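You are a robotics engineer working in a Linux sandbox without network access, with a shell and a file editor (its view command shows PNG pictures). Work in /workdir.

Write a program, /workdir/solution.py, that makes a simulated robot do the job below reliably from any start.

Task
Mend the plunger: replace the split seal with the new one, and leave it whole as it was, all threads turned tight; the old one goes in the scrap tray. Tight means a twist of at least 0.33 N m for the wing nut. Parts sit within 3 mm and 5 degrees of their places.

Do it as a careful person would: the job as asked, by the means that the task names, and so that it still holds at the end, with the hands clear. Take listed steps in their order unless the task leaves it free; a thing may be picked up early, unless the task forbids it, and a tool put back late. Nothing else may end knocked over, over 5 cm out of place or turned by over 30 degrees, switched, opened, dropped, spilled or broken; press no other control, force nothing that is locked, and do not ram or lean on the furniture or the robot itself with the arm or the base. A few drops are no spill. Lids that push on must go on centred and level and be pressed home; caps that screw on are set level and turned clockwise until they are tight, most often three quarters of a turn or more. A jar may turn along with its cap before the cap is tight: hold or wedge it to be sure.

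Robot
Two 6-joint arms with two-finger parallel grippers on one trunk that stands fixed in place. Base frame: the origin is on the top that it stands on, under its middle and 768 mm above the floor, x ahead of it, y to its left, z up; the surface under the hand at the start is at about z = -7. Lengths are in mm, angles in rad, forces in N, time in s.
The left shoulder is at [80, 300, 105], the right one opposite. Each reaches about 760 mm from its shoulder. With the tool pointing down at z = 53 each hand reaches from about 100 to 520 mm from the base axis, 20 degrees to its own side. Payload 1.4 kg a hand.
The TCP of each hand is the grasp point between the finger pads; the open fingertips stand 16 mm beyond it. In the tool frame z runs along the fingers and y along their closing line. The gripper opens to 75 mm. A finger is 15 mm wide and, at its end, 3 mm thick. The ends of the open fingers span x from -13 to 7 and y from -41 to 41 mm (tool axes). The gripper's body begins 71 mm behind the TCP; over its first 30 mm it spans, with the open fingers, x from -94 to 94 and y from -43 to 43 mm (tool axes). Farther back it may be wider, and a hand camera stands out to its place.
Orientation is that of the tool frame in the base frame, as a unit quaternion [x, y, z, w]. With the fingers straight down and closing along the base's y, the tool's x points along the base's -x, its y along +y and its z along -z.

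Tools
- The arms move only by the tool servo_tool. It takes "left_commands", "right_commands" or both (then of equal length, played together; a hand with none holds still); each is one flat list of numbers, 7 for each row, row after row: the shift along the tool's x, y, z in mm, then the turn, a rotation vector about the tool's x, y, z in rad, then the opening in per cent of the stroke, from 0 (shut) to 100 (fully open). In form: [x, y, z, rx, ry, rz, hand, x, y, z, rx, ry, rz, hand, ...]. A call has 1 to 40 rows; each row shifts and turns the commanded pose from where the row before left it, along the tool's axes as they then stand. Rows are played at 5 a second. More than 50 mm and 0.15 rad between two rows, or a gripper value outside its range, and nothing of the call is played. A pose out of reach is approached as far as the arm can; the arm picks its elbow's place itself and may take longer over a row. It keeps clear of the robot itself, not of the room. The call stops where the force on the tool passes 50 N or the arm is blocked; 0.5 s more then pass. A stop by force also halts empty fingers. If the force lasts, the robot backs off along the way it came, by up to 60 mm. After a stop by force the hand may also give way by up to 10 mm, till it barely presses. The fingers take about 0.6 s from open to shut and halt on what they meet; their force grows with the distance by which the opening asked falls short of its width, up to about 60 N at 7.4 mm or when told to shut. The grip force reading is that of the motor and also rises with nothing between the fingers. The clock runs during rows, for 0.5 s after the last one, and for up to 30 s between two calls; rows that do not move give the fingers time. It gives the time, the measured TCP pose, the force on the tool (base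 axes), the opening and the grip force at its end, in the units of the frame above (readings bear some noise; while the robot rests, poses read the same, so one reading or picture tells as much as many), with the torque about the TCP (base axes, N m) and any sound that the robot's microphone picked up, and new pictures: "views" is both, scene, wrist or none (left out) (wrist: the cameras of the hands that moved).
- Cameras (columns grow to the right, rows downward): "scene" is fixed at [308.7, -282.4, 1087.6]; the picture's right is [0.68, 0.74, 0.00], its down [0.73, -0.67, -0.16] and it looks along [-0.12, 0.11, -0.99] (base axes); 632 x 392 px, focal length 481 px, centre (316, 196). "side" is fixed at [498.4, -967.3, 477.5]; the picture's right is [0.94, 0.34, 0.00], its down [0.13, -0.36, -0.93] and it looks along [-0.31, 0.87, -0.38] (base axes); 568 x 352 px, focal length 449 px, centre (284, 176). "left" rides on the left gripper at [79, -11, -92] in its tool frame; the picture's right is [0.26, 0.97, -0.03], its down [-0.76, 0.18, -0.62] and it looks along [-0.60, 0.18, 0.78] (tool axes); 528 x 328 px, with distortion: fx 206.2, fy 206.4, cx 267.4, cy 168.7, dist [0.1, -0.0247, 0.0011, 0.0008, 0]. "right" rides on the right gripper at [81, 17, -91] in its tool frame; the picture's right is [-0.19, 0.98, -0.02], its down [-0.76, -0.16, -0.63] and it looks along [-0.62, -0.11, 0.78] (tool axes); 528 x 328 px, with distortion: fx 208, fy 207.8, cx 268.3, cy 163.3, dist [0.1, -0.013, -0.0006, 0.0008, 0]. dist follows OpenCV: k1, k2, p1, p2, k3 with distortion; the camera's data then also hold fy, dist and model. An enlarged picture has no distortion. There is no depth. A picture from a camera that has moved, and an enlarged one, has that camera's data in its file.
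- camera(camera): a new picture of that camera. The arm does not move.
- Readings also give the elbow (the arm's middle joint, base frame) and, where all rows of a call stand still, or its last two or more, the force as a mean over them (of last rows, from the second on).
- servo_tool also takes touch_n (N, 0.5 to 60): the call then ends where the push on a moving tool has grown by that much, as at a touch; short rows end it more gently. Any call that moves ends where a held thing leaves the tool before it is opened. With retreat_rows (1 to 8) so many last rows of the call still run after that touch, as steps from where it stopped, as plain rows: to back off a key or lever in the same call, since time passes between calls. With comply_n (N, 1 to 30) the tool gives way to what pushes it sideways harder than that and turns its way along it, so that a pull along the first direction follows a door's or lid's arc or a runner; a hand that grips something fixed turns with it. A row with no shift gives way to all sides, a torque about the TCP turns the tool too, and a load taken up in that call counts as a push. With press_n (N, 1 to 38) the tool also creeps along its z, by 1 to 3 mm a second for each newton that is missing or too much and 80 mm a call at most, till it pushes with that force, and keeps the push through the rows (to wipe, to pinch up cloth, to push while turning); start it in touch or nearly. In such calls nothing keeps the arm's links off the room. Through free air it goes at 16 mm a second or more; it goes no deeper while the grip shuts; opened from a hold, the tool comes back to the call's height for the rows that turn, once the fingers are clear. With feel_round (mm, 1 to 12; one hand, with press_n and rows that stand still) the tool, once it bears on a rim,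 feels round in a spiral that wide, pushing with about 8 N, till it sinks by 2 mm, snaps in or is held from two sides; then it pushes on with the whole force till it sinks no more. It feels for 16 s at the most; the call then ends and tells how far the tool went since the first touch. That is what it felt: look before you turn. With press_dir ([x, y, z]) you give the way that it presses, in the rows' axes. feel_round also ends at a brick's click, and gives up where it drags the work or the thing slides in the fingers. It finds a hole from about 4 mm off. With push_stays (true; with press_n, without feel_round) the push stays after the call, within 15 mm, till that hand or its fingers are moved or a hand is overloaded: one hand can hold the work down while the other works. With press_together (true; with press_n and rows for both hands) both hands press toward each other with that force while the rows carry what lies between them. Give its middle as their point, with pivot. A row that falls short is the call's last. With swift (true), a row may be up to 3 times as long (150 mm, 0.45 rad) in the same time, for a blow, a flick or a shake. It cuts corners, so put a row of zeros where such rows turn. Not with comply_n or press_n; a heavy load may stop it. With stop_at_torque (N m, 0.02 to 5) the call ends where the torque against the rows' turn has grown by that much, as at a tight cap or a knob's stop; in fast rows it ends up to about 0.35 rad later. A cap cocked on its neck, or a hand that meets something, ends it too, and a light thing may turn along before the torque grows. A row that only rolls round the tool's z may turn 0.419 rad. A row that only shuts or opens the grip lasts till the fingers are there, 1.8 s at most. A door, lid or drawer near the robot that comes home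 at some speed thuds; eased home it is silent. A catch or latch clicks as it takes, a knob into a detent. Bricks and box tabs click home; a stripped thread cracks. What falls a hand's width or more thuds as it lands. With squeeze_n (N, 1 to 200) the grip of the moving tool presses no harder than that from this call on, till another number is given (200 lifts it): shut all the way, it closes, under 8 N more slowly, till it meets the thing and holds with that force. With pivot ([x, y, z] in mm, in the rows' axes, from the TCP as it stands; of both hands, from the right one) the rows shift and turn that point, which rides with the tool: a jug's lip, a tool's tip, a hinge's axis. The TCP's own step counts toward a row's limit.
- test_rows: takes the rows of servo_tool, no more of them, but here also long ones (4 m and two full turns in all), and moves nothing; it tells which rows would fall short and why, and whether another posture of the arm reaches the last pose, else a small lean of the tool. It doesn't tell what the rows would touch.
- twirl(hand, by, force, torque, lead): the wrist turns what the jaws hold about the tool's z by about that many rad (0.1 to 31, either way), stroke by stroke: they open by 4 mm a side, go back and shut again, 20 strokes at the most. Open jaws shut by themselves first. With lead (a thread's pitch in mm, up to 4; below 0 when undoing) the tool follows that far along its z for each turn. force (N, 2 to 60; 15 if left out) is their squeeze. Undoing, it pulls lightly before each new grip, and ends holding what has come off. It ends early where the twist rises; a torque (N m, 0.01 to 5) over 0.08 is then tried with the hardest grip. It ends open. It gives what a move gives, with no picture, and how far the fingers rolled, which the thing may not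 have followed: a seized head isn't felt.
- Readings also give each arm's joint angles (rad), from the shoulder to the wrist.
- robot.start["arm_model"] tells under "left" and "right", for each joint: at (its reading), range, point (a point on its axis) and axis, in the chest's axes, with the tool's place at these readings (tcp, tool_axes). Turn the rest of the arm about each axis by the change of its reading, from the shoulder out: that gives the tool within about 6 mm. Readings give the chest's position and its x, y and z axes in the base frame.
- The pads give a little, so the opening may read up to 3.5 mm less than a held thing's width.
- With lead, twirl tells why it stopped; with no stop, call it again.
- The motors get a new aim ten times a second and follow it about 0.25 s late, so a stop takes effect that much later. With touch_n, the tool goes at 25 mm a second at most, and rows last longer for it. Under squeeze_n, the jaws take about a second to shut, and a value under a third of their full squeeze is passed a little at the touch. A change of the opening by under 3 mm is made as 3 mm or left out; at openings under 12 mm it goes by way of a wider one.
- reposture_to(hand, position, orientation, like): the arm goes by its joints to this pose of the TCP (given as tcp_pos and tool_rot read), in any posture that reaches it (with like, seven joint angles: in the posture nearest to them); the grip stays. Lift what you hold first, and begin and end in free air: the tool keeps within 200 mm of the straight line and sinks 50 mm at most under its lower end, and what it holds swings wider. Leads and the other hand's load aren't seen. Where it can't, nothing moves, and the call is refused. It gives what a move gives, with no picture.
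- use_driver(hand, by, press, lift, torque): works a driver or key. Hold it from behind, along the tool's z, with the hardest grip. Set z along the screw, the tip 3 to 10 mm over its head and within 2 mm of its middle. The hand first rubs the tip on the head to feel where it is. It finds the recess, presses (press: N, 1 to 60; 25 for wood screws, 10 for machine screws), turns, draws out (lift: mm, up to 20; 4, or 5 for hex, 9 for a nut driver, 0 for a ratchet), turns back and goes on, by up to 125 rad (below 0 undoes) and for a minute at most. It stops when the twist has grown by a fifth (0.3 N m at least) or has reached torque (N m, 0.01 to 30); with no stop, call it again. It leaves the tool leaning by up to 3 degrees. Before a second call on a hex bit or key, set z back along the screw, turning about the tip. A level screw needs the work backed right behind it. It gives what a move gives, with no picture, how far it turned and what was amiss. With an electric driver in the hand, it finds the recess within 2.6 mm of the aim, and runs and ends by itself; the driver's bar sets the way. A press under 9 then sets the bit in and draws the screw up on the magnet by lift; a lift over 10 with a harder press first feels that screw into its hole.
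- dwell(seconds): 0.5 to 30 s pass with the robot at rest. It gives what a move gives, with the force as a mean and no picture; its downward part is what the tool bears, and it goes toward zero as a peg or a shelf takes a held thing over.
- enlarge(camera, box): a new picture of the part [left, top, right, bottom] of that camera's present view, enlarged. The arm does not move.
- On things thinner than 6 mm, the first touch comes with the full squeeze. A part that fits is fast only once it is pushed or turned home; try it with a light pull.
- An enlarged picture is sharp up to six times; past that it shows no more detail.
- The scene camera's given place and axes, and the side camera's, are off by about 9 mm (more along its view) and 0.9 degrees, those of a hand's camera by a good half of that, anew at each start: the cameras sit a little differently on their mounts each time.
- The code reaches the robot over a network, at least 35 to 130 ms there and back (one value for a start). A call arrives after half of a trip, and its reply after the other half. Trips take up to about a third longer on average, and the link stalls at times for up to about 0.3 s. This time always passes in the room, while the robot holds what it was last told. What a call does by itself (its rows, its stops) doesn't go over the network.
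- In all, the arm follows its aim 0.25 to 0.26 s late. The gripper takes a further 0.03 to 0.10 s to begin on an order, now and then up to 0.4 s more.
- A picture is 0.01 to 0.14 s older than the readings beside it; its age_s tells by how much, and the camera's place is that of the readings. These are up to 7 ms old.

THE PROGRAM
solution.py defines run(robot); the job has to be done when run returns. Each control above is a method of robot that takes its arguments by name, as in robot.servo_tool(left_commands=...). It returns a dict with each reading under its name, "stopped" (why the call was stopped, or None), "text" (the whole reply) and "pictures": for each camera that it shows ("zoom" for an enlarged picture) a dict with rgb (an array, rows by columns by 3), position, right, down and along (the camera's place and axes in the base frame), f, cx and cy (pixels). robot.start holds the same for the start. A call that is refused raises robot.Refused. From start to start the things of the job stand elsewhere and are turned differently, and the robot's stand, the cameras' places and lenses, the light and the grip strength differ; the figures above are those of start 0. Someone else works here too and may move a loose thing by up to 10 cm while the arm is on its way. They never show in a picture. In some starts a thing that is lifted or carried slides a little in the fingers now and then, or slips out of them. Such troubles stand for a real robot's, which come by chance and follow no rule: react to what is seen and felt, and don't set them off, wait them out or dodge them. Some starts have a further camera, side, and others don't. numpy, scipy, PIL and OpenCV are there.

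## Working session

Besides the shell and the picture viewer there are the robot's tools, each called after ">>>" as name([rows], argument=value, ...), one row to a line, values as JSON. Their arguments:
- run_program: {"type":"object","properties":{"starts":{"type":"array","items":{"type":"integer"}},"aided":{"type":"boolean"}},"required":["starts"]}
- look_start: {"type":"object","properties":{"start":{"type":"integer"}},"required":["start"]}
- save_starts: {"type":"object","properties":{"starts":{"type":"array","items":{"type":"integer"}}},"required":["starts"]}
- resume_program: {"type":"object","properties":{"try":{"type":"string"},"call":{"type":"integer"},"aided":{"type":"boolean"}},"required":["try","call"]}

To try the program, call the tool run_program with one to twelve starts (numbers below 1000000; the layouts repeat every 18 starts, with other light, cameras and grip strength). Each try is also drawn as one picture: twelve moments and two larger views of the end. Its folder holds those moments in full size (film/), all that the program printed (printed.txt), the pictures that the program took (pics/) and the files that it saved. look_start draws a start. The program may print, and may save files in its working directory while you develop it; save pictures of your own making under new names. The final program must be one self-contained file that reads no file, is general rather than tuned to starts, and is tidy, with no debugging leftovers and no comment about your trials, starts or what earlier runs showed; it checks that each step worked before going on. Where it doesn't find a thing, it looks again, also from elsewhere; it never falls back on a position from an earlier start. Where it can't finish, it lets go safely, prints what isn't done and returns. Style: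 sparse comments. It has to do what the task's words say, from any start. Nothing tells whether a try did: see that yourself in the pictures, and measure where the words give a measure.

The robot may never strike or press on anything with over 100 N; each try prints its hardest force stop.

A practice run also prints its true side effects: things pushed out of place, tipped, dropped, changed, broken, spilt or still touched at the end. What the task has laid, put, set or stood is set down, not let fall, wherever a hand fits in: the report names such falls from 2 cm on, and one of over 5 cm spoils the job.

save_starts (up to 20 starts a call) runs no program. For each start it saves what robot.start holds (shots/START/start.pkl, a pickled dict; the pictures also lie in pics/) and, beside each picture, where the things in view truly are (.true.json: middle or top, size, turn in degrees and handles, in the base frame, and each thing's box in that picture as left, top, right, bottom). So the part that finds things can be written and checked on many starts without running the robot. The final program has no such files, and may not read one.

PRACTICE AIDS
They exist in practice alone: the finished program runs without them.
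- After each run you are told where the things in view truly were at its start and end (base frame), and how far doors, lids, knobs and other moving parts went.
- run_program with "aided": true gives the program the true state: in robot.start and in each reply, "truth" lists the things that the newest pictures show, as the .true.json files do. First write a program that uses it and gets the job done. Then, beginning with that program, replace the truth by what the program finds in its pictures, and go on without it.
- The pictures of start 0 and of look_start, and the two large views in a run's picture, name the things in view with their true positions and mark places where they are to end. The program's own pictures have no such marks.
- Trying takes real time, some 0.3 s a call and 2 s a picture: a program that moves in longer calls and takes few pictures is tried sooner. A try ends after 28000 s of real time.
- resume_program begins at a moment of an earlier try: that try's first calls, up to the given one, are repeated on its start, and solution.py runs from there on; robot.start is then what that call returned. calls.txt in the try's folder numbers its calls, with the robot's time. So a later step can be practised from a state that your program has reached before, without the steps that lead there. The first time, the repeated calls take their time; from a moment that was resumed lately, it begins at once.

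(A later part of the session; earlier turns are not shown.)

```bash
cd /workdir && sed -n 312,324p src/i_job.py; cat src/h_eyes.py; cat src/a0_debug.py; cat exp/x5.py
```

```text
        nearest = 310 if slope(pose(R=DOWN) @ part.T) - lean > 60 * DEG else 190
        places = np.array([arm.foot + [r * np.cos(a), r * np.sin(a), bench.level]
                           for r in range(nearest, 421, 20) for a in np.arange(-100, 101, 4) * DEG])
        room = np.min([self.scene.room(places)] + [solid.distance(places + 8 * Z) for solid in bench.solids()], axis=0)
        costs = (0.3 * np.maximum(95 - room, 0) ** 2 + 0.5 * np.linalg.norm(places - bench.W[:3, 3], axis=1)
                 + np.abs(np.linalg.norm(places - arm.foot, axis=1) - 270))
        options = [(T, cost + costs[k] + 600 * (T @ part.T)[:3, 2] @ unit(places[k] - arm.foot))
                   for k in np.argsort(costs)[:36:3] if room[k] > 35
                   for T, cost in self.holding_poses(part, places[k], lean)[1::3]]
        T = planner.choose(arm, options, (0, 30))
        say('park lean', lean / DEG, 'room', room[np.argsort(costs)[:36:3]])  # DEBUG
        planner.travel(arm, nudge(T, 25 * Z))
        self.release(part, T)


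# ---------------------------------------------------------------- the working hand's camera

class HandCamera(Eye):
    """Measures things close up, and learns from the plunger how the arm and this camera truly stand."""

    def __init__(self, robot, bench):
        self.robot, self.bench, self.arm = robot, bench, bench.arm
        self.rough, self.mount, self.mount_met = bench.W, self.arm.mount, 0.0
        self.given_mount, self.looks, self.proportions = self.arm.mount, [], []

    def view(self, points=None, pad=0.0):
        arm = self.arm
        return zoom(self.robot, arm.side, arm.T @ arm.mount, points, pad, fingers(arm.T, arm.width))

    def bench_view(self, points=None, pad=0.0):
        arm, bench, view = self.arm, self.bench, self.view(points, pad)
        blades = [[(x, side * (arm.width / 2 + y), z) for z, back, front, thick in [*FINGER, (-60, -100, 7, 24)]
                   for x in (back, front + 1) for y in (-1, thick + 1)] for side in (1, -1)]
        view.hidden = view.covered([apply(arm.T, blade) for blade in blades]
                                   + [bench.hull(part, bench.pose(part)) for part in bench.at(HELD)])
        return view

    def learn_mount(self):
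        """Find how the camera sits on the gripper from the fingers' outlines."""
        arm = self.arm
        view = self.view(apply(arm.T, block(1, arm.width + 10, -25, TIP)), 12)
        view.eye, view.screens = self.given_mount, []

        def build(x):
            return fingers(view.eye @ inv(nudge(view.eye, x)), arm.width)

        x, met = locate([view], build, [3.5, 3.5, 3.5, 0.005, 0.005, 0.005], (4, 2, 1), 0.35)
        say('fingers', six(x), met)  # DEBUG
        shot('fingers', view, build(x))  # DEBUG
        if met > max(self.mount_met, 0.45):
            arm.mount = self.mount = nudge(view.eye, x)
            self.mount_met = met

    def plunger_points(self):
        bench = self.bench
        points = apply(bench.W, np.vstack([OBLONG * [60, 36, 8], OBLONG * [16, 16, 122]]) * bench.size)
        return np.vstack([points] + [bench.hull(part, bench.pose(part)) for part in bench.at(HELD)])

    def shifted(self, W, x):
        top = pose(90 * self.bench.size * Z)
        return nudge(W @ top, x) @ inv(top)

    def study(self):
        """Look at the whole plunger to learn from it. True if it was made out."""
        bench, first = self.bench, not self.looks
        if self.mount_met < 0.75:
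            self.learn_mount()
        W, stack = bench.W, [bench.old, bench.follower]
        views = [self.view(self.plunger_points(), 45 if first else 16)]
        if first:
            poses = [nudge(W, dz * Z) @ spin(a * DEG) for a in (-10, -5, 0, 5, 10) for dz in (-14, 0, 14)]
            for _, k, shift in sweep(views[0], [bench.plunger(T, []) for T in poses], 60, 5)[:1]:
                W = nudge(poses[k], shift)
        else:
            views.append(self.view(apply(W, block(40, 40, 72, 115) * bench.size), 8))

        def build(x):
            return bench.plunger(self.shifted(W, x[:6]), stack, 1 + x[6])

        spread = [6, 6, 6, 0.035, 0.035, 0.05, 0.07] if first else [4, 4, 3, 0.02, 0.02, 0.02, 0.02]
        x, met = locate(views, build, spread, within=0.8 if first else 0.5)
        say('study', six(gap(bench.W, self.shifted(W, x[:6]))), bench.size[2] * (1 + x[6]), met)  # DEBUG
        shot('study', views[0], build(x))  # DEBUG
        if met < 0.62:
            return False
        seen = inv(self.shifted(W, x[:6])) @ views[0].eye
        self.looks.append((self.arm.q, seen[:3, :3], seen[:3, 3] / bench.size[0], 2.0 if first else 1.0))
        self.proportions.append(bench.size[2] / bench.size[0] * (1 + x[6]))
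        self.learn()
        return True

    def learn(self):
        """Fit the joints' offsets, the camera's mount and the plunger's place and size to all looks so far."""
        bench, arm = self.bench, self.arm
        loose = 0.4 if self.mount_met else 3.5
        spread = np.r_[np.array([1.2, 0.8, 1, 1.4, 1.4, 2.7]) * DEG, [loose] * 3, [0.003] * 3, 20, 20, 6, 0.05, 0.05]

        def unpack(y):
            y = y * spread
            return y[:6], nudge(np.eye(4), y[6:12]) @ self.mount, nudge(self.rough, y[12:15]) @ spin(y[15]), 1 + y[16]

        def misses(y):
            offsets, mount, W, larger = unpack(y)
            return np.concatenate([gap(arm.chain.tool(q + offsets), W @ pose(p * bench.size[0] * larger, R) @ inv(mount))
                                   / [0.6, 0.6, 0.6, 0.003, 0.003, 0.004] / doubt for q, R, p, doubt in self.looks] + [y])

        solution = least_squares(misses, np.zeros(len(spread)))
        arm.offsets, arm.mount, bench.W, larger = unpack(solution.x)
        bench.size = bench.size[0] * larger * np.array([1, 1, np.median(self.proportions[1:] or self.proportions)])
        bench.level = bench.W[2, 3]
        for part in bench.at(POST):
            part.T = bench.seat(part)
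        say('learnt', arm.offsets / DEG, bench.W[:3, 3], bench.size, solution.cost)  # DEBUG

    def inspect(self, part):
        """Measure how a part sits on the plunger, or in the hand over it.

        Returns the plunger's pose as seen from here, and whether the part was made out."""
        bench, held = self.bench, part.place == HELD
        view = self.view(self.plunger_points(), 8)
        below = [other for other in bench.at(POST) if other is not part]
        view.screens += [bench.body(other, bench.pose(other)) for other in {part, *bench.at(HELD)}]

        def build(x):
            return bench.plunger(self.shifted(bench.W, x[:6]), below, play=x[6:])

        x, met = locate([view], build, [2, 2, 2, 0.005, 0.005, 0.01, 0.6, 0.6], (3, 1.5))
        W = self.shifted(bench.W, x[:6])
        view.screens[2:] = build(x)
        keep('inspect', view=view, part=bench.parts.index(part), parts=[(p.place, p.T) for p in bench.parts], size=bench.size, W=W, T=self.arm.T, truth=dict(self.robot.truth))  # DEBUG
        if met < 0.55:
            shot('BADplunger', view, view.screens[2:])  # DEBUG
            raise Trouble("the plunger is not where it was")
        T, part_met = self.in_hand(view, part) if held else self.on_post(view, part, W)
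        shot('inspect', view, view.screens[2:] + [bench.body(part, T)])  # DEBUG
        say('inspect', part.name, part.place, six(x[:6]), f'{met:.2f} {part_met:.2f}', 'off seat', six(gap(W @ bench.seat(part), T)), f'tilt {slope(T) / DEG:.0f}', true_of(self.robot, part))  # DEBUG
        if part_met > SURE:
            part.T = inv(self.arm.T if held else W) @ T
        return W, part_met > SURE

    def on_post(self, view, part, W):
        """A part's pose on the post, square on its axis unless a cocked one suits clearly better."""
        bench = self.bench
        poses = [W @ pose(z * bench.size * Z) for z in np.arange(part.seat, STUD_TOP + 2, 2)]
        turns = 0.15 if part is bench.nut else 0.001
        cocked, cocked_met = self.match(view, part, poses, 0.8, [0.6, 0.6, 1.5, 0.04, 0.04, turns])
        if cocked_met < 0.75:
            poses = [T @ pose(R=R) for T in poses[::-2] for R in tilts(0, 14, 28)]
            other = self.match(view, part, poses, 4, [1.5, 1.5, 2, 0.08, 0.08, turns], range(0, 180, 15), 5)
            cocked, cocked_met = other if other[1] > max(cocked_met, SURE) + 0.06 else (cocked, cocked_met)
        local = inv(W) @ cocked
        ray = local[:3, 3] - apply(inv(W), view.eye[:3, 3])
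        height = local[2, 3] - ray[2] * (local[:2, 3] @ ray[:2]) / (ray[:2] @ ray[:2])

        def place(x):
            return W @ pose((height + x[0]) * Z + x[1] * unit(np.cross(ray, Z))) @ spin(heading(local) + x[2])

        x, met = locate([view], lambda x: [bench.body(part, place(x))], [2, 0.5, turns], (1.5, 0.8), 0.6)
        x[0] = max(x[0], part.seat * bench.size[2] - height)
        return place(x) if met > min(cocked_met - 0.1, 0.65) else cocked, max(met, cocked_met)

    def in_hand(self, view, part):
        T = self.bench.pose(part)
        spread = [1.2, 1.2, 1.5, 0.03, 0.03, 0.08]
        found = self.match(view, part, [T], 4, spread, range(-28, 29, 7))
        if found[1] < 0.72:
            pads, axis = apply(self.arm.T, PAD), self.arm.T[:3, 1]
            poses = [nudge(about(pads, a * DEG * axis) @ T, dz * Z) for a in range(-90, 91, 10) for dz in (0, -5)]
            found = max(found, self.match(view, part, poses, 12, np.multiply(spread, 2), range(-28, 29, 14)), key=lambda e: e[1])
        return found

    def check_grip(self, part):
        """Measure how a part sits in the hand. True if it was made out."""
        view = self.view(self.bench.hull(part, self.bench.pose(part)), 10)
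        T, met = self.in_hand(view, part)
        say('held', part.name, six(gap(self.bench.pose(part), T)), f'tilt {slope(pose(R=DOWN) @ inv(self.arm.T) @ T) / DEG:.0f} {met:.2f}', true_of(self.robot, part))  # DEBUG
        shot('held', view, [self.bench.body(part, T)])  # DEBUG
        keep('held', view=view, part=self.bench.parts.index(part), inhand=part.T, size=self.bench.size, T=self.arm.T, truth=dict(self.robot.truth))  # DEBUG
        if met > SURE:
            part.T = inv(self.arm.T) @ T
        return met > SURE

    def seal_clings(self):
        """Whether the split seal hangs under the follower in the hand."""
        bench = self.bench
        T = bench.pose(bench.follower) @ inv(bench.seat(bench.follower)) @ bench.seat(bench.old)
        view = self.view(bench.hull(bench.old, T), 10)
        view.screens.append(bench.body(bench.follower, bench.pose(bench.follower)))
        poses = [T] + [nudge(T, -3 * Z) @ pose(R=R) for R in tilts(7)]
        T, met = self.match(view, bench.old, poses, 1, [0.7, 0.7, 1.2, 0.04, 0.04, 0.001])
        say('clings', f'{met:.2f}', true_of(self.robot, bench.old), true_of(self.robot, bench.follower))  # DEBUG
        shot('clings', view, [bench.body(bench.old, T)])  # DEBUG
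        if met > 0.65:
            bench.old.put(HELD, inv(self.arm.T) @ T)
        return met > 0.65

    def sight(self, part):
        """Measure a part that lies about where it is thought to. Returns the view."""
        bench = self.bench
        T, met, view = self.recognise(part, part.T)
        seen = part if met > FOUND else None
        if seen and part.shape is SEAL:
            wall = apply(T, rings((26, 8), (18, 2), count=16) * bench.size)
            seen = bench.new if np.median(view.sample(view.tones[..., 1:].sum(2), wall[None])) > 0.38 else bench.old
            say('warmth', part.name, np.median(view.sample(view.tones[..., 1:].sum(2), wall[None])))  # DEBUG
        if seen and seen.place in (LOST, LYING):
            seen.put(LYING, T)
        if seen is not part:
            part.misses.append(part.T[:3, 3])
            part.lose(part.T[:3, 3], *part.trail)
            raise Trouble(f"the {part.name} is not where it should lie")
        part.trail, part.misses = [], []
        return view

    def sight_tray(self):
        """Measure where the tray stands. True if it was made out."""
        bench, view = self.bench, self.bench_view()
        view.hidden |= view.covered([solid.corners for solid in bench.solids() if solid.name in ("plunger", bench.old.name)])
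        found = find_tray(view, bench.tray[:3, 3], [bench.tray_size])
        if found:
            bench.tray = found[0]
        return bool(found)
import pickle as _pk, os as _os, time as _time
_LOG=[]; _F=[]
def say(*a):
    if not _F: _F.append(open('log.txt','w'))
    import numpy as np
    np.set_printoptions(precision=2, suppress=True, linewidth=220)
    print(*a,file=_F[0],flush=True)
def six(g): return f"[{g[0]:.1f} {g[1]:.1f} {g[2]:.1f} | {g[3]/DEG:.1f} {g[4]/DEG:.1f} {g[5]/DEG:.1f}]"
def trace(a,n,o):
    import sys
    f=sys._getframe(1); names=[]
    while f and len(names)<2:
        if f.f_code.co_name not in('send','follow','move'): names.append(f.f_code.co_name)
        f=f.f_back
    r=a.reply; known=('time_s','left_','right_','chest','left joints','right joints','stopped')
    extra=' / '.join(l for l in r['text'].split('\n') if not l.startswith(known))
    say(f"   #{_CALLS[0]} t={r['time_s']:.0f} {'<'.join(names)} n={n} p={a.T[:3,3].round(1)} roll={a.roll(a.T)/DEG:.0f} err={six(gap(a.aim,a.read))} F={a.force} T={a.torque} w={a.width} g={r[a.side+'_grip_force']} {o or ''} {r['stopped'] or ''} {extra}")
_CALLS=[0]
class Spy:
    def __init__(s,r): s._r=r; s.start=r.start; s.Refused=r.Refused; s.truth={t['name']:t for t in r.start.get('truth',[])}
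    def __getattr__(s,k):
        f=getattr(s._r,k)
        def g(**kw):
            _CALLS[0]+=1; r=f(**kw)
            s.truth.update({t['name']:t for t in r.get('truth') or []})
            return r
        return g
def true_of(robot,part):
    t=robot.truth.get('brass follower' if part.name=='follower' else part.name)
    return f"TRUE {t['centre']} t{t['tilt']}" if t else ''
def keep(tag,**kw):
    if 'view' in kw:
        v=kw['view']; S=[STAND,NUT,SEAL,FOLLOWER,FINGERS[1],FINGERS[-1]]
        kw['view']=dict(jpg=cv2.imencode('.png',v.rgb)[1],f=v.f,centre=v.centre,eye=v.eye,hidden=np.packbits(v.hidden),screens=[(S.index(b.shape),b.out) for b in v.screens])
    with open('keep.pkl','ab') as f: _pk.dump((tag,_CALLS[0],kw),f)
def draw(view,bodies=(),k=1,clouds=()):
    im=(255*(cv2.resize(view.rgb,None,fx=k,fy=k,interpolation=cv2.INTER_CUBIC)/255)**.75).astype(np.uint8)
    if bodies:
        e=Outline(view,bodies)
        for u,kind in zip(e.pixels,e.kinds): cv2.circle(im,tuple(np.rint(((u+.5)*k-.5)*16).astype(int).tolist()),12,[(0,255,0),(255,0,0),(0,120,255),(255,0,255)][kind],-1,cv2.LINE_AA,4)
    for P in clouds: cv2.polylines(im,[cv2.convexHull(np.rint(view.project(P)*k).astype(np.int32))],True,(0,255,255),1)
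    return im
def shot(tag,view,bodies=(),clouds=()):
    _LOG.append(1); cv2.imwrite(f'v{len(_LOG):03d}_{_CALLS[0]}_{tag.replace(" ","")}.jpg',draw(view,bodies,1,clouds)[...,::-1],[cv2.IMWRITE_JPEG_QUALITY,90])

# practice: how often does the seal stay on a finger?
def run(robot):
    robot=Spy(robot); job=Job(robot); b=job.bench; part=b.new
    dice=np.random.default_rng(int(abs(robot.start['pictures']['scene']['position'][0])*100))
    for step in [(job.survey,),(job.calibrate,),(job.seek,b.new)]:
        if job.attempt(*step): return
    arm=job.arm; n={20:[0,0],40:[0,0],60:[0,0]}; cures=[]
    D=part.width*b.size[0]
    def stuck():
        arm.jaws(D-14,squeeze_n=10); s=arm.width>D-9; arm.jaws(D+9); return s
    def block():
        job.wish=dice.uniform(-1,1)
        job.take_upright(part); job.park(part)
        for k in range(9):
            sq=(20,40,60)[k%3]
            T=arm.eased(nudge(job.grasp(part,part.T,arm.roll(arm.goal)+dice.uniform(-.12,.12)),dice.uniform(-1,1,3)))
            arm.opening=D+12; arm.move(T); arm.jaws(0,squeeze_n=sq); w=arm.width
            arm.follow([nudge(T,z*Z) for z in (5,10,10,5,0,-4,-8,-8,-4,0)])
            arm.jaws(arm.width+12); arm.move(nudge(T,27*Z),6)
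            n[sq][0]+=1; say('cycle',sq,D-w)
            if stuck():
                n[sq][1]+=1; shot('stuck',job.camera.view([apply(arm.T,TIP*Z)],45)); shot('stuck',job.scene.bench_view([apply(arm.T,TIP*Z)],60))
                for cure in ('again','press','press','drag','drag','none'):
                    if cure=='none': cures.append(cure); raise KeyError
                    arm.move(T)
                    if cure!='again': arm.move(nudge(T,-18*Z),3)
                    if cure=='drag': arm.jaws(75)
                    arm.move(nudge(T,27*Z),6)
                    if not stuck(): cures.append(cure); break
                return
    try:
        for _ in range(10):
            if job.attempt(block): break
    except KeyError: pass
    print(n,cures)
```

```bash
cd /workdir && cat src/d_arm.py src/e_bench.py src/c_shapes.py src/g_moves.py
```

```text
# ---------------------------------------------------------------- the arms

JOINTS = [0, 1, 3, 4, 5, 6]
DOWN = np.diag([-1.0, 1, -1])
# balls (x, y, z, radius) in tool axes that cover a shut finger; the gripper's body and camera; the unrolled wrist
BLADE = [(x, thick / 2, min(z, TIP - thick / 2), thick / 2) for z, back, front, thick in FINGER
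         for x in (back + thick / 2, front - thick / 2)] + [(-42, 5, -27, 7), (-70, 8, -48, 10), (-92, 8, -52, 8)]
HAND = [(x, y, -86, 17) for x in (-80, -44, -8) for y in (-30, 30)] + [
    (84, 13, -97, 21), (84, -13, -97, 21), (35, 0, -112, 18), (-44, 0, -130, 42)]
WRIST = np.array([(-44, 0, -180, 38), (-112, 0, -183, 44), (-50, 0, -240, 50)])


def hand_balls(width, load=()):
    blades = [(x, side * (y + width / 2), z, r) for x, y, z, r in BLADE for side in (1, -1)]
    return np.array(blades + HAND + [(*p, 0) for p in load])


def lowest(T, width):
    """The least heights of the fingertips and of the rest of the hand at a tool pose."""
    balls = hand_balls(width)
    heights = apply(T, balls[:, :3])[:, 2] - balls[:, 3]
    return heights[balls[:, 2] > 0].min(), heights[balls[:, 2] < -20].min()


class Chain:
    """The kinematics of one arm, for one posture or many."""

    def __init__(self, start, side):
        model, chest = start["arm_model"][side], np.array(start["chest position"])
        self.signs = np.array([model["axis"][0][2] if k in (0, 5, 6) else 1 for k in JOINTS])
        self.at = np.array(model["at"])[JOINTS] * self.signs
        self.limits = np.sort(np.array(model["range"])[JOINTS].T * self.signs, axis=0)
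        self.points = np.array(model["point"])[JOINTS] + chest
        self.axes = unit(np.array(model["axis"])[JOINTS]) * self.signs[:, None]
        self.home = pose(model["tcp"] + chest, Rotation.from_matrix(np.array(model["tool_axes"]).T).as_matrix())
        self.foot = self.points[0] * [1, 1, 0]
        self.crosses = np.cross(np.eye(3), self.axes[:, None])

    def links(self, q):
        """How each link has moved from the model's posture."""
        angles = (q - self.at)[..., None, None]
        R = np.eye(3) + np.sin(angles) * self.crosses + (1 - np.cos(angles)) * (self.crosses @ self.crosses)
        moves = pose(self.points - (R @ self.points[..., None])[..., 0], R)
        for k in range(1, 6):
            moves[..., k, :, :] = moves[..., k - 1, :, :] @ moves[..., k, :, :]
        return moves

    def tool(self, q):
        return self.links(q)[..., 5, :, :] @ self.home

    def bearing(self, p):
        return np.arctan2(p[..., 1] - self.foot[1], p[..., 0] - self.foot[0])

    def solve(self, T):
        """Joint angles for a tool pose, regardless of their limits; NaN where it is out of reach."""
        pitch_axis, side_axis, roll_axis = self.axes[3:]
        wrist = self.points[5] + roll_axis * ((self.points[4] - self.points[5]) @ roll_axis)
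        corners = (np.vstack([self.points[1:4], wrist]) - self.foot) @ (np.cross(pitch_axis, Z) + 1j * Z)
        upper, fore, hand = np.diff(corners)
        motion = T @ inv(self.home)
        there = motion[..., :3, :3] @ wrist + motion[..., :3, 3]
        slew = self.bearing(there) - self.bearing(self.foot + np.cross(pitch_axis, Z))
        before = np.array([side_axis, pitch_axis, np.cross(side_axis, pitch_axis)])
        after = np.array([side_axis, np.cross(roll_axis, side_axis), roll_axis]).T
        R = before @ rot(-slew[..., None] * Z) @ motion[..., :3, :3] @ after
        pitch, roll = np.arctan2(R[..., 0, 2], R[..., 2, 2]), np.arctan2(R[..., 1, 0], R[..., 1, 1])
        side = np.arcsin(pitch_axis @ roll_axis) - np.arcsin(np.clip(R[..., 1, 2], -1, 1))
        span = (np.linalg.norm((there - self.foot)[..., :2], axis=-1) + 1j * there[..., 2]
                - hand * np.exp(-1j * pitch) - corners[0])
        cosine = (abs(span) ** 2 - abs(upper) ** 2 - abs(fore) ** 2) / (2 * abs(upper * fore))
        elbow = np.arccos(np.where(abs(cosine) < 1, cosine, np.nan)) - np.angle(upper / fore)
        shoulder = np.angle((upper + fore * np.exp(-1j * np.nan_to_num(elbow))) / span)
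        q = self.at + np.stack([slew, shoulder, elbow, pitch - shoulder - elbow, side, roll], -1)
        q[..., 5] = wrap(q[..., 5])
        return q


class Arm:
    """One arm, moved in true poses: its joints truly stand at their readings plus the offsets."""

    def __init__(self, robot, side):
        self.robot, self.side, self.chain = robot, side, Chain(robot.start, side)
        self.foot, self.offsets = self.chain.foot, np.zeros(6)
        self.take(robot.start)
        self.aim, self.opening, self.trail = self.read, self.width, []
        self.mount = inv(self.read) @ camera_pose(robot.start["pictures"][side])

    def take(self, reply):
        def get(name):
            return np.array(reply[f"{self.side}_{name}"], float)
        self.reply = reply
        self.read = pose(get("tcp_pos"), Rotation.from_quat(get("tool_rot")).as_matrix())
        self.q = self.chain.solve(self.read)
        if np.isnan(self.q).any():
            self.q = get("joint angles")[JOINTS] * self.chain.signs
        self.width, self.force, self.torque = float(get("width")), get("wrist_force"), get("torque")

    def true(self, q):
        return self.chain.tool(q + self.offsets)

    @property
    def T(self):
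        return self.true(self.q)

    @property
    def goal(self):
        q = self.chain.solve(self.aim)
        return self.T if np.isnan(q).any() else self.true(q)

    def joints(self, T):
        return self.chain.solve(np.asarray(T)) - self.offsets

    def reaches(self, T):
        q, (low, high) = self.joints(T), self.chain.limits
        return ((q > low + [0.03, 0.03, 0.45, 0.03, 0.03, 0.03]) & (q < high - 0.03)).all(-1)

    def radius(self, p):
        return norm((p - self.foot)[:2])

    def upright(self, p, roll=0.0):
        """The tool pointing down with its tips at p, rolled from the line that leads away from the arm's foot."""
        return pose(p + TIP * Z, rot(Z * (self.chain.bearing(p) + roll)) @ DOWN)

    def roll(self, T):
        return wrap(heading(levelled(T @ pose(R=DOWN))) - self.chain.bearing(T[:3, 3]))

    def eased(self, T):
        """T, leaning outwards about the fingertips as little as the arm needs."""
        tips = apply(T, TIP * Z)
        axis = unit(np.cross(tips - self.foot, Z))
        leaning = about(tips, np.arange(85)[:, None] * DEG * axis) @ T
        return leaning[self.reaches(leaning).argmax()]

    def balls(self, q, width, load=()):
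        """Centres and radii of balls that cover the arm and the points that it carries, for each posture."""
        local, q = hand_balls(width, load), np.atleast_2d(q)
        hand = [balls[:, :3] @ T[:, :3, :3].swapaxes(1, 2) + T[:, None, :3, 3]
                for balls, T in ((local, self.true(q)), (WRIST, self.true(q * [1, 1, 1, 1, 1, 0])))]
        moves = self.chain.links(q + self.offsets)
        joints = (moves[..., :3, :3] @ self.chain.points[..., None])[..., 0] + moves[..., :3, 3]
        limbs = [np.linspace(joints[:, k], joints[:, k + 1], 5, endpoint=False, axis=1) for k in (1, 2)]
        return np.concatenate(hand + limbs, 1), np.r_[local[:, 3], WRIST[:, 3], np.full(5, 40), np.full(5, 50)]

    def rows(self, aims):
        """Rows for poses as the arm reads them, and the poses that the rounded rows lead to."""
        rows, ends = [], [self.aim]
        for aim in aims:
            step = inv(ends[-1]) @ aim
            shift, turn = step[:3, 3].round(1), rotvec(step).round(3)
            rows.append([*shift, *turn, np.clip(self.opening / STROKE * 100, 0, 100)])
            ends.append(ends[-1] @ pose(shift, rot(turn)))
        return {f"{self.side}_commands": np.ravel(rows).tolist()}, ends[-1]

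    def hindrance(self, postures):
        """The robot's own objection to these postures, if it has one."""
        aims = self.chain.tool(np.clip(postures, *self.chain.limits + [[0.02], [-0.02]]))
        text = self.robot.test_rows(**self.rows(aims[::-1][::len(aims) // 40 + 1][::-1])[0])["text"]
        return text if "short" in text else None

    def send(self, aims, **options):
        """Play poses as the arm reads them. Returns why the arm did not get through, if it did not."""
        aims = [T for A, B in zip([self.aim, *aims], aims) for T in between(A, B, 45, 0.145)]
        for k in range(0, len(aims), 40):
            commands, end = self.rows(aims[k:k + 40])
            self.take(self.robot.servo_tool(**commands, **options))
            self.aim = end
            self.trail += [aim[:3, 3] for aim in aims[k:k + 40]]
            trace(self, len(aims), options)  # DEBUG
            short = "out of reach" in self.reply["text"] and norm(gap(self.aim, self.read)[:3]) > 3
            if self.reply["stopped"] or short:
                self.aim = self.read
                return self.reply["stopped"] or "out of reach"
        return None

    def follow(self, poses, **options):
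        postures, (low, high) = self.joints(poses), self.chain.limits
        if not ((postures > low - 0.2) & (postures < high + 0.2)).all():
            raise Trouble("the arm cannot reach")
        return self.send(self.chain.tool(np.clip(postures, low + 0.01, high - 0.01)), **options)

    def move(self, T, step=10.0, turn=0.12, **options):
        return self.follow([self.eased(way) for way in between(self.goal, T, step, turn)], **options)

    def resync(self, share=1.0):
        """In free air, count what sag and friction leave of the way as a lasting offset of the commands."""
        self.aim = nudge(self.aim, share * gap(self.aim, self.read) * [1, 1, 1, 0.5, 0.5, 0.5])

    def settle(self, T, within=0.7):
        T = self.eased(T)
        self.move(T)
        taken = np.zeros(3)
        for _ in range(6):
            miss = gap(self.T, T)[:3]
            taken += miss
            if norm(miss * [1, 1, 0.7]) < within or norm(taken) > 9:
                break
            self.resync(0.8)
            self.move(T)
        return gap(self.T, T)[:3]

    def jaws(self, opening, **options):
        self.opening = opening
        self.send([self.aim] * 2, **options)


# ---------------------------------------------------------------- what is known about the bench

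POST, HELD, LYING, LOST = "on the post", "in the hand", "lying loose", "lost"


class Solid:
    """A convex obstacle, padded by so many millimetres."""

    def __init__(self, name, corners, pad=0.0):
        self.name, self.corners, self.pad = name, corners, pad
        self.planes = np.unique(ConvexHull(corners).equations.round(4), axis=0)

    def distance(self, P):
        return (P @ self.planes[:, :3].T + self.planes[:, 3]).max(-1) - self.pad


class Part:
    """A loose part. T is its pose on the plunger, in the tool or on the bench, as its place says.

    Its foot sits at seat on the plunger. The fingertips take it at grip above its foot, where it is that wide;
    if it lies tipped over, they take it where it is widest."""

    def __init__(self, name, shape, hull, seat, grip, width, widest):
        self.name, self.shape, self.hull, self.widest = name, shape, hull, widest
        self.seat, self.grip, self.width, self.height = seat, grip, width, hull[:, 2].max()
        self.place, self.T, self.trail, self.misses = LOST, None, [], []

    def put(self, place, T):
        self.place, self.T = place, T

    def lose(self, *places):
        """Note that it went missing from somewhere along these places."""
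        self.place, self.trail = LOST, 25 * np.unique(np.rint(np.multiply(places, [1, 1, 0]) / 25), axis=0)


class Bench:
    def __init__(self, robot):
        self.arms = [Arm(robot, side) for side in ("right", "left")]
        self.arm = None
        self.W = self.tray = self.leaflet = None
        self.size, self.tray_size, self.level = np.ones(3), None, -4.0
        self.tall_things = []
        wings = [(WING + y * Y) * [x, 1, 1] for x in (-1, 1) for y in (-2.45, 2.45)]
        self.nut = Part("wing nut", NUT, np.vstack([rings((10.2, 0), (10.2, 11)), *wings]), 97, 2.3, 20.4, 13)
        self.follower = Part("follower", FOLLOWER, rings((22.9, 0), (22.9, 4), (15, 25.3)), 71.7, 14.5, 30, 2)
        self.old, self.new = (Part(name, SEAL, rings((26.6, 0), (27.8, 16.1)), 68, 3.5, 55.6, 10)
                              for name in ("split seal", "new seal"))
        self.parts = [self.old, self.new, self.follower, self.nut]

    def at(self, place):
        return [part for part in self.parts if part.place == place]

    def seat(self, part):
        return pose(part.seat * self.size * Z)

    def pose(self, part):
        return (self.W if part.place == POST else self.arm.T if part.place == HELD else np.eye(4)) @ part.T

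    def body(self, part, T):
        return Body(part.shape, T, self.size)

    def hull(self, part, T):
        return apply(T, part.hull * self.size)

    def middle(self, part, T):
        return apply(T, part.height / 2 * self.size * Z)

    def floor(self, part, T):
        return self.hull(part, T)[:, 2].min()

    def resting(self, part, place, R):
        """The pose of a part that is turned by R and rests on the level of a place, with its middle over it."""
        T = pose(R=R[:3, :3])
        return nudge(T, place - [*self.middle(part, T)[:2], self.floor(part, T)])

    def plunger(self, W, parts, taller=1.0, play=(0, 0)):
        """The stand and these parts on it, which may sit off its axis by some play."""
        size = self.size * [1, 1, taller]
        return [Body(STAND, W, size)] + [Body(part.shape, W @ nudge(part.T, [*play, (taller - 1) * part.T[2, 3]]), size)
                                         for part in parts]

    def crown(self):
        """The height of the stud or of what sits highest on it."""
        return max([STUD_TOP * self.size[2]] + [self.hull(part, part.T)[:, 2].max() + 3 for part in self.at(POST)])

    def solids(self, hollow=False):
        """Everything that stands on the bench, the arms' moving links aside; a hollow tray is just its walls."""
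        solids = [Solid("mast", rings((52, 0), (45, 75))),
                  Solid("mast", np.vstack([rings((28, 0)), rings((28, 600)) - 130 * X]))]
        for arm in self.arms:
            solids += [Solid("foot", arm.foot + block(76, 204, -10, 22) - 20 * np.sign(arm.foot) * Y),
                       Solid("foot", arm.foot + rings((48, 0), (55, 150)))]
        if self.W is not None:
            crown = (23 if self.crown() > (STUD_TOP + 1) * self.size[2] else 16, self.crown() / self.size[2])
            for corners in (block(138, 84, 0, 16), block(66, 56, 0, 30), rings((29, 0), (29, 85), crown)):
                solids.append(Solid("plunger", apply(self.W, corners * self.size)))
        if self.tray is not None:
            length, width = self.tray_size
            walls = [wall for side in (-0.5, 0.5) for wall in (block(4, width, 0, 28) + side * (length - 4) * X,
                                                               block(length, 4, 0, 28) + side * (width - 4) * Y)]
            solids += [Solid("tray", apply(self.tray, corners)) for corners in (walls if hollow else [np.vstack(walls)])]
        if self.leaflet is not None:
            solids.append(Solid("leaflet", self.leaflet, 10))
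        solids += [Solid("tall thing", corners, 20) for corners in self.tall_things]
        return solids + [Solid(part.name, self.hull(part, part.T)) for part in self.at(LYING)]


# ---------------------------------------------------------------- the things, at a nominal size

OBLONG = np.array([[1, 1, 1], [-1, 1, 1], [-1, -1, 1], [1, -1, 1.0]])
TIP = 16.0
PAD = np.array([0, 0, 10.5])
STROKE = 75.0
STUD_TOP = 109.0
PITCH = 1.5
# z, back, front and thickness, in tool axes
FINGER = [(-45.3, -50.3, 6.85, 21.4), (-11.1, -25.2, 6.5, 7.6), (2.6, -16.5, 6.5, 5.15), (15, -5.3, 6.75, 2.7),
          (TIP, -3.9, 6.3, 2.55)]
WING = np.array([(8, 0, 2), (16.7, 0, 4.7), (21.95, 0, 12.2), (21.3, 0, 16.1), (19.55, 0, 18.85), (13, 0, 19.05),
                 (8, 0, 9)])


def block(length, width, low, high):
    return np.vstack([OBLONG * [length / 2, width / 2, z] for z in (low, high)])


def stand_shape():
    shape = Shape().prism(OBLONG * [68.85, 41.9, 1.7], OBLONG * [68.85, 41.9, 10.5], (24, 24, 0), WARM)
    head = apply(spin(90 * DEG), rings((6.15, 0), count=6))
    for bolt in OBLONG * [55.7, 28.85, 0]:
        shape.prism(bolt + head + 12 * Z, bolt + head + 15.3 * Z, (3, 3, 0), COOL)
    shape.prism(OBLONG * [31.6, 20.9, 11], OBLONG * [31.6, 20.9, 27.7], (8, 8, 0), COOL)
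    return shape.lathe([(0, 28, 0), (10, 28, 0), (11, 41, 0), (25.2, 63, 0), (25.2, 66.2, 48), (23.5, 68, 0),
                        (8.5, 68, 0), (8.5, 83.6, 0), (5.4, 91.8, 0), (5.4, 108.1, 12), (4.65, STUD_TOP, 16),
                        (0, STUD_TOP, 0)])


def nut_shape():
    shape = Shape().lathe([(5.65, 0.35, 20), (10.2, 0.35, 24), (10.2, 10.7, 32), (9.5, 11.6, 0), (6.75, 11.6, 20),
                           (5.65, 10.35, 20)])
    for flip in ([1, 1, 1], [-1, -1, 1]):
        shape.prism((WING + 2.45 * Y) * flip, (WING - 2.45 * Y) * flip, (4, 4, 3))
    return shape


def finger_shape(side):
    shape = Shape()
    cuts = [np.array([[back, 0, z], [front, 0, z], [front, side * thick, z], [back, side * thick, z]])[::side]
            for z, back, front, thick in FINGER]
    for foot, top, counts in zip(cuts, cuts[1:], [(0, 0, 12), (0, 0, 14), (0, 0, 12), (0, 4, 3)]):
        shape.prism(foot, top, counts, DARK)
    return shape


STAND = stand_shape()
NUT = nut_shape()
SEAL = Shape().lathe([(9.05, 0, 28), (26.7, 1.8, 40), (27.8, 16.1, 60), (25.3, 16.1, 60), (23.9, 3.45, 0),
                      (9.05, 3.45, 28)])
FOLLOWER = Shape().lathe([(9.1, 0, 28), (22.85, 0, 40), (22.85, 4.05, 60), (14.95, 6, 0), (14.95, 24.05, 40),
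                          (14, 25.5, 0), (10.25, 25.5, 28), (9.1, 23.3, 28)])
FINGERS = {side: finger_shape(side) for side in (1, -1)}


def fingers(T, width):
    return [Body(shape, T @ pose(side * width / 2 * Y)) for side, shape in FINGERS.items()]


# ---------------------------------------------------------------- getting about

HIGH = 165.0  # fingertips this far above the bench pass over all low things


class Planner:
    def __init__(self, bench):
        self.bench = bench

    def gauge(self, arm, skip=()):
        """A function that tells for each posture how badly it crowds the things around."""
        bench = self.bench
        solids = [solid for solid in bench.solids(hollow=True) if solid.name not in skip]
        load = [p for part in bench.at(HELD) if arm is bench.arm for p in bench.hull(part, part.T)]
        other = bench.arms[bench.arms[0] is arm]
        (others,), other_radii = other.balls(other.q, other.width)

        def crowding(postures):
            centres, radii = arm.balls(postures, max(arm.opening, arm.width), load)
            centres, radii = np.delete(centres, np.s_[-10:-5], 1), np.delete(radii, np.s_[-10:-5])
            gaps = [solid.distance(centres) for solid in solids] + [centres[..., 2] - bench.level + 4]
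            gaps.append((np.linalg.norm(centres[:, :, None] - others[::2], axis=3) - other_radii[::2] - 25).min(2))
            gaps = (np.array(gaps) - radii).min(2)
            return sum(weight * np.maximum(margin - gaps, 0) ** 2 for margin, weight in ((45, 0.06), (18, 1), (4, 30))).sum(0)

        return crowding

    def choose(self, arm, options, rises=(0,), skip=(), worst=25000):
        """The best of some (pose, cost) that the arm can take, also raised by each of rises."""
        crowding, ranked = self.gauge(arm, skip), []
        for T, cost in options:
            poses = [arm.eased(nudge(T, rise * Z)) for rise in rises]
            if arm.reaches(poses).all():
                lean = np.mean([norm(gap(T, eased)[3:]) for eased in poses]) / DEG
                ranked.append((cost + 25 * lean + crowding(arm.joints(poses)).max(), T, poses))
        for cost, T, poses in sorted(ranked, key=lambda entry: entry[0])[:20]:
            beyond = arm.eased(nudge(poses[0], 7 * unit((arm.foot - T[:3, 3]) * [1, 1, 0]) - 6 * Z))
            route = self.route(arm, poses[-1], HIGH, 260)
            if cost < worst and route is not None and not arm.hindrance([*route[::len(route) // 30 + 1], *arm.joints([*poses[::-1], beyond])]):
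                say('choose', T[:3, 3], round(arm.roll(T) / DEG), round(cost), len(ranked))  # DEBUG
                return T
        raise Trouble("the place is out of the arm's reach")

    def route(self, arm, T, height, radius):
        """Postures that rise to a height, draw in to a radius, swing round and come down to T."""
        legs = []
        for end in (arm.goal, T):
            tips = apply(end, TIP * Z)
            top = nudge(end, max(self.bench.level + height - tips[2], 0) * Z)
            leg = [arm.eased(way) for way in (end, *between(end, top, 25, 1))]
            if arm.radius(tips) > radius:
                inner = arm.foot + (apply(top, TIP * Z) - arm.foot) * [radius / arm.radius(tips), radius / arm.radius(tips), 1]
                leg.append(arm.eased(arm.upright(inner, np.clip(arm.roll(end), -1.7, 1.7))))
            legs.append(leg)
        corners = arm.joints(legs[0] + legs[1][::-1])
        if np.isnan(corners).any():
            return None
        steps = np.maximum(np.linalg.norm(np.diff(arm.true(corners)[:, :3, 3], axis=0), axis=1) / 22,
                           np.abs(np.diff(corners, axis=0)).max(1) / 0.1)
        return np.vstack([np.linspace(a, b, int(n) + 2)[1:] for a, b, n in zip(corners, corners[1:], steps) if n > 0.01]
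                         + [corners[-1:]])

    def travel(self, arm, T, skip=(), least=0.0):
        """Take the arm to T by the clearest of a few routes."""
        T, crowding, ranked = arm.eased(T), self.gauge(arm, skip), []
        for height, radius in itertools.product({max(h, least) for h in (0, 50, 75, 105, 135, 155, 180, 220)},
                                                (1000, 330, 260, 190)):
            route = self.route(arm, T, height, radius)
            if route is not None:
                ranked.append((crowding(route).sum() + 6 * len(route), route))
        for cost, route in sorted(ranked, key=lambda entry: entry[0]):
            if not arm.hindrance(route):
                say('travel', T[:3, 3], round(cost), len(route))  # DEBUG
                stop = arm.follow(arm.true(route))
                if stop:
                    raise Trouble(f"the arm was stopped on its way ({stop})")
                arm.resync(0.6)
                return
        raise Trouble("there is no way for the arm")

    def stand_aside(self, arm, places, eye, margin):
        """Move an arm from over these places, as seen from an eye, unless it is clear of them. True if it moved."""
        rays = unit(eye[:3, 3] - places)

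        def cover(T):
            (centres,), radii = arm.balls(arm.joints(arm.eased(T)), arm.width)
            gaps = (np.linalg.norm(np.cross(centres[:, None] - places, rays), axis=2) - radii[:, None]).min(0)
            return np.clip(margin - gaps, 0, margin).mean() / margin

        now = cover(arm.T)
        poses = [arm.upright(arm.foot + [r * np.cos(a), r * np.sin(a), self.bench.level + HIGH])
                 for r in (200, 290) for a in np.arange(-90, 91, 10) * DEG]
        if now < 0.01 or min(map(cover, poses)) > 0.7 * now:
            return False
        options = [(T, 3000 * cover(T) / now + norm(gap(arm.T, T)[:3])) for T in poses]
        self.travel(arm, self.choose(arm, options), least=HIGH)
        return True
```

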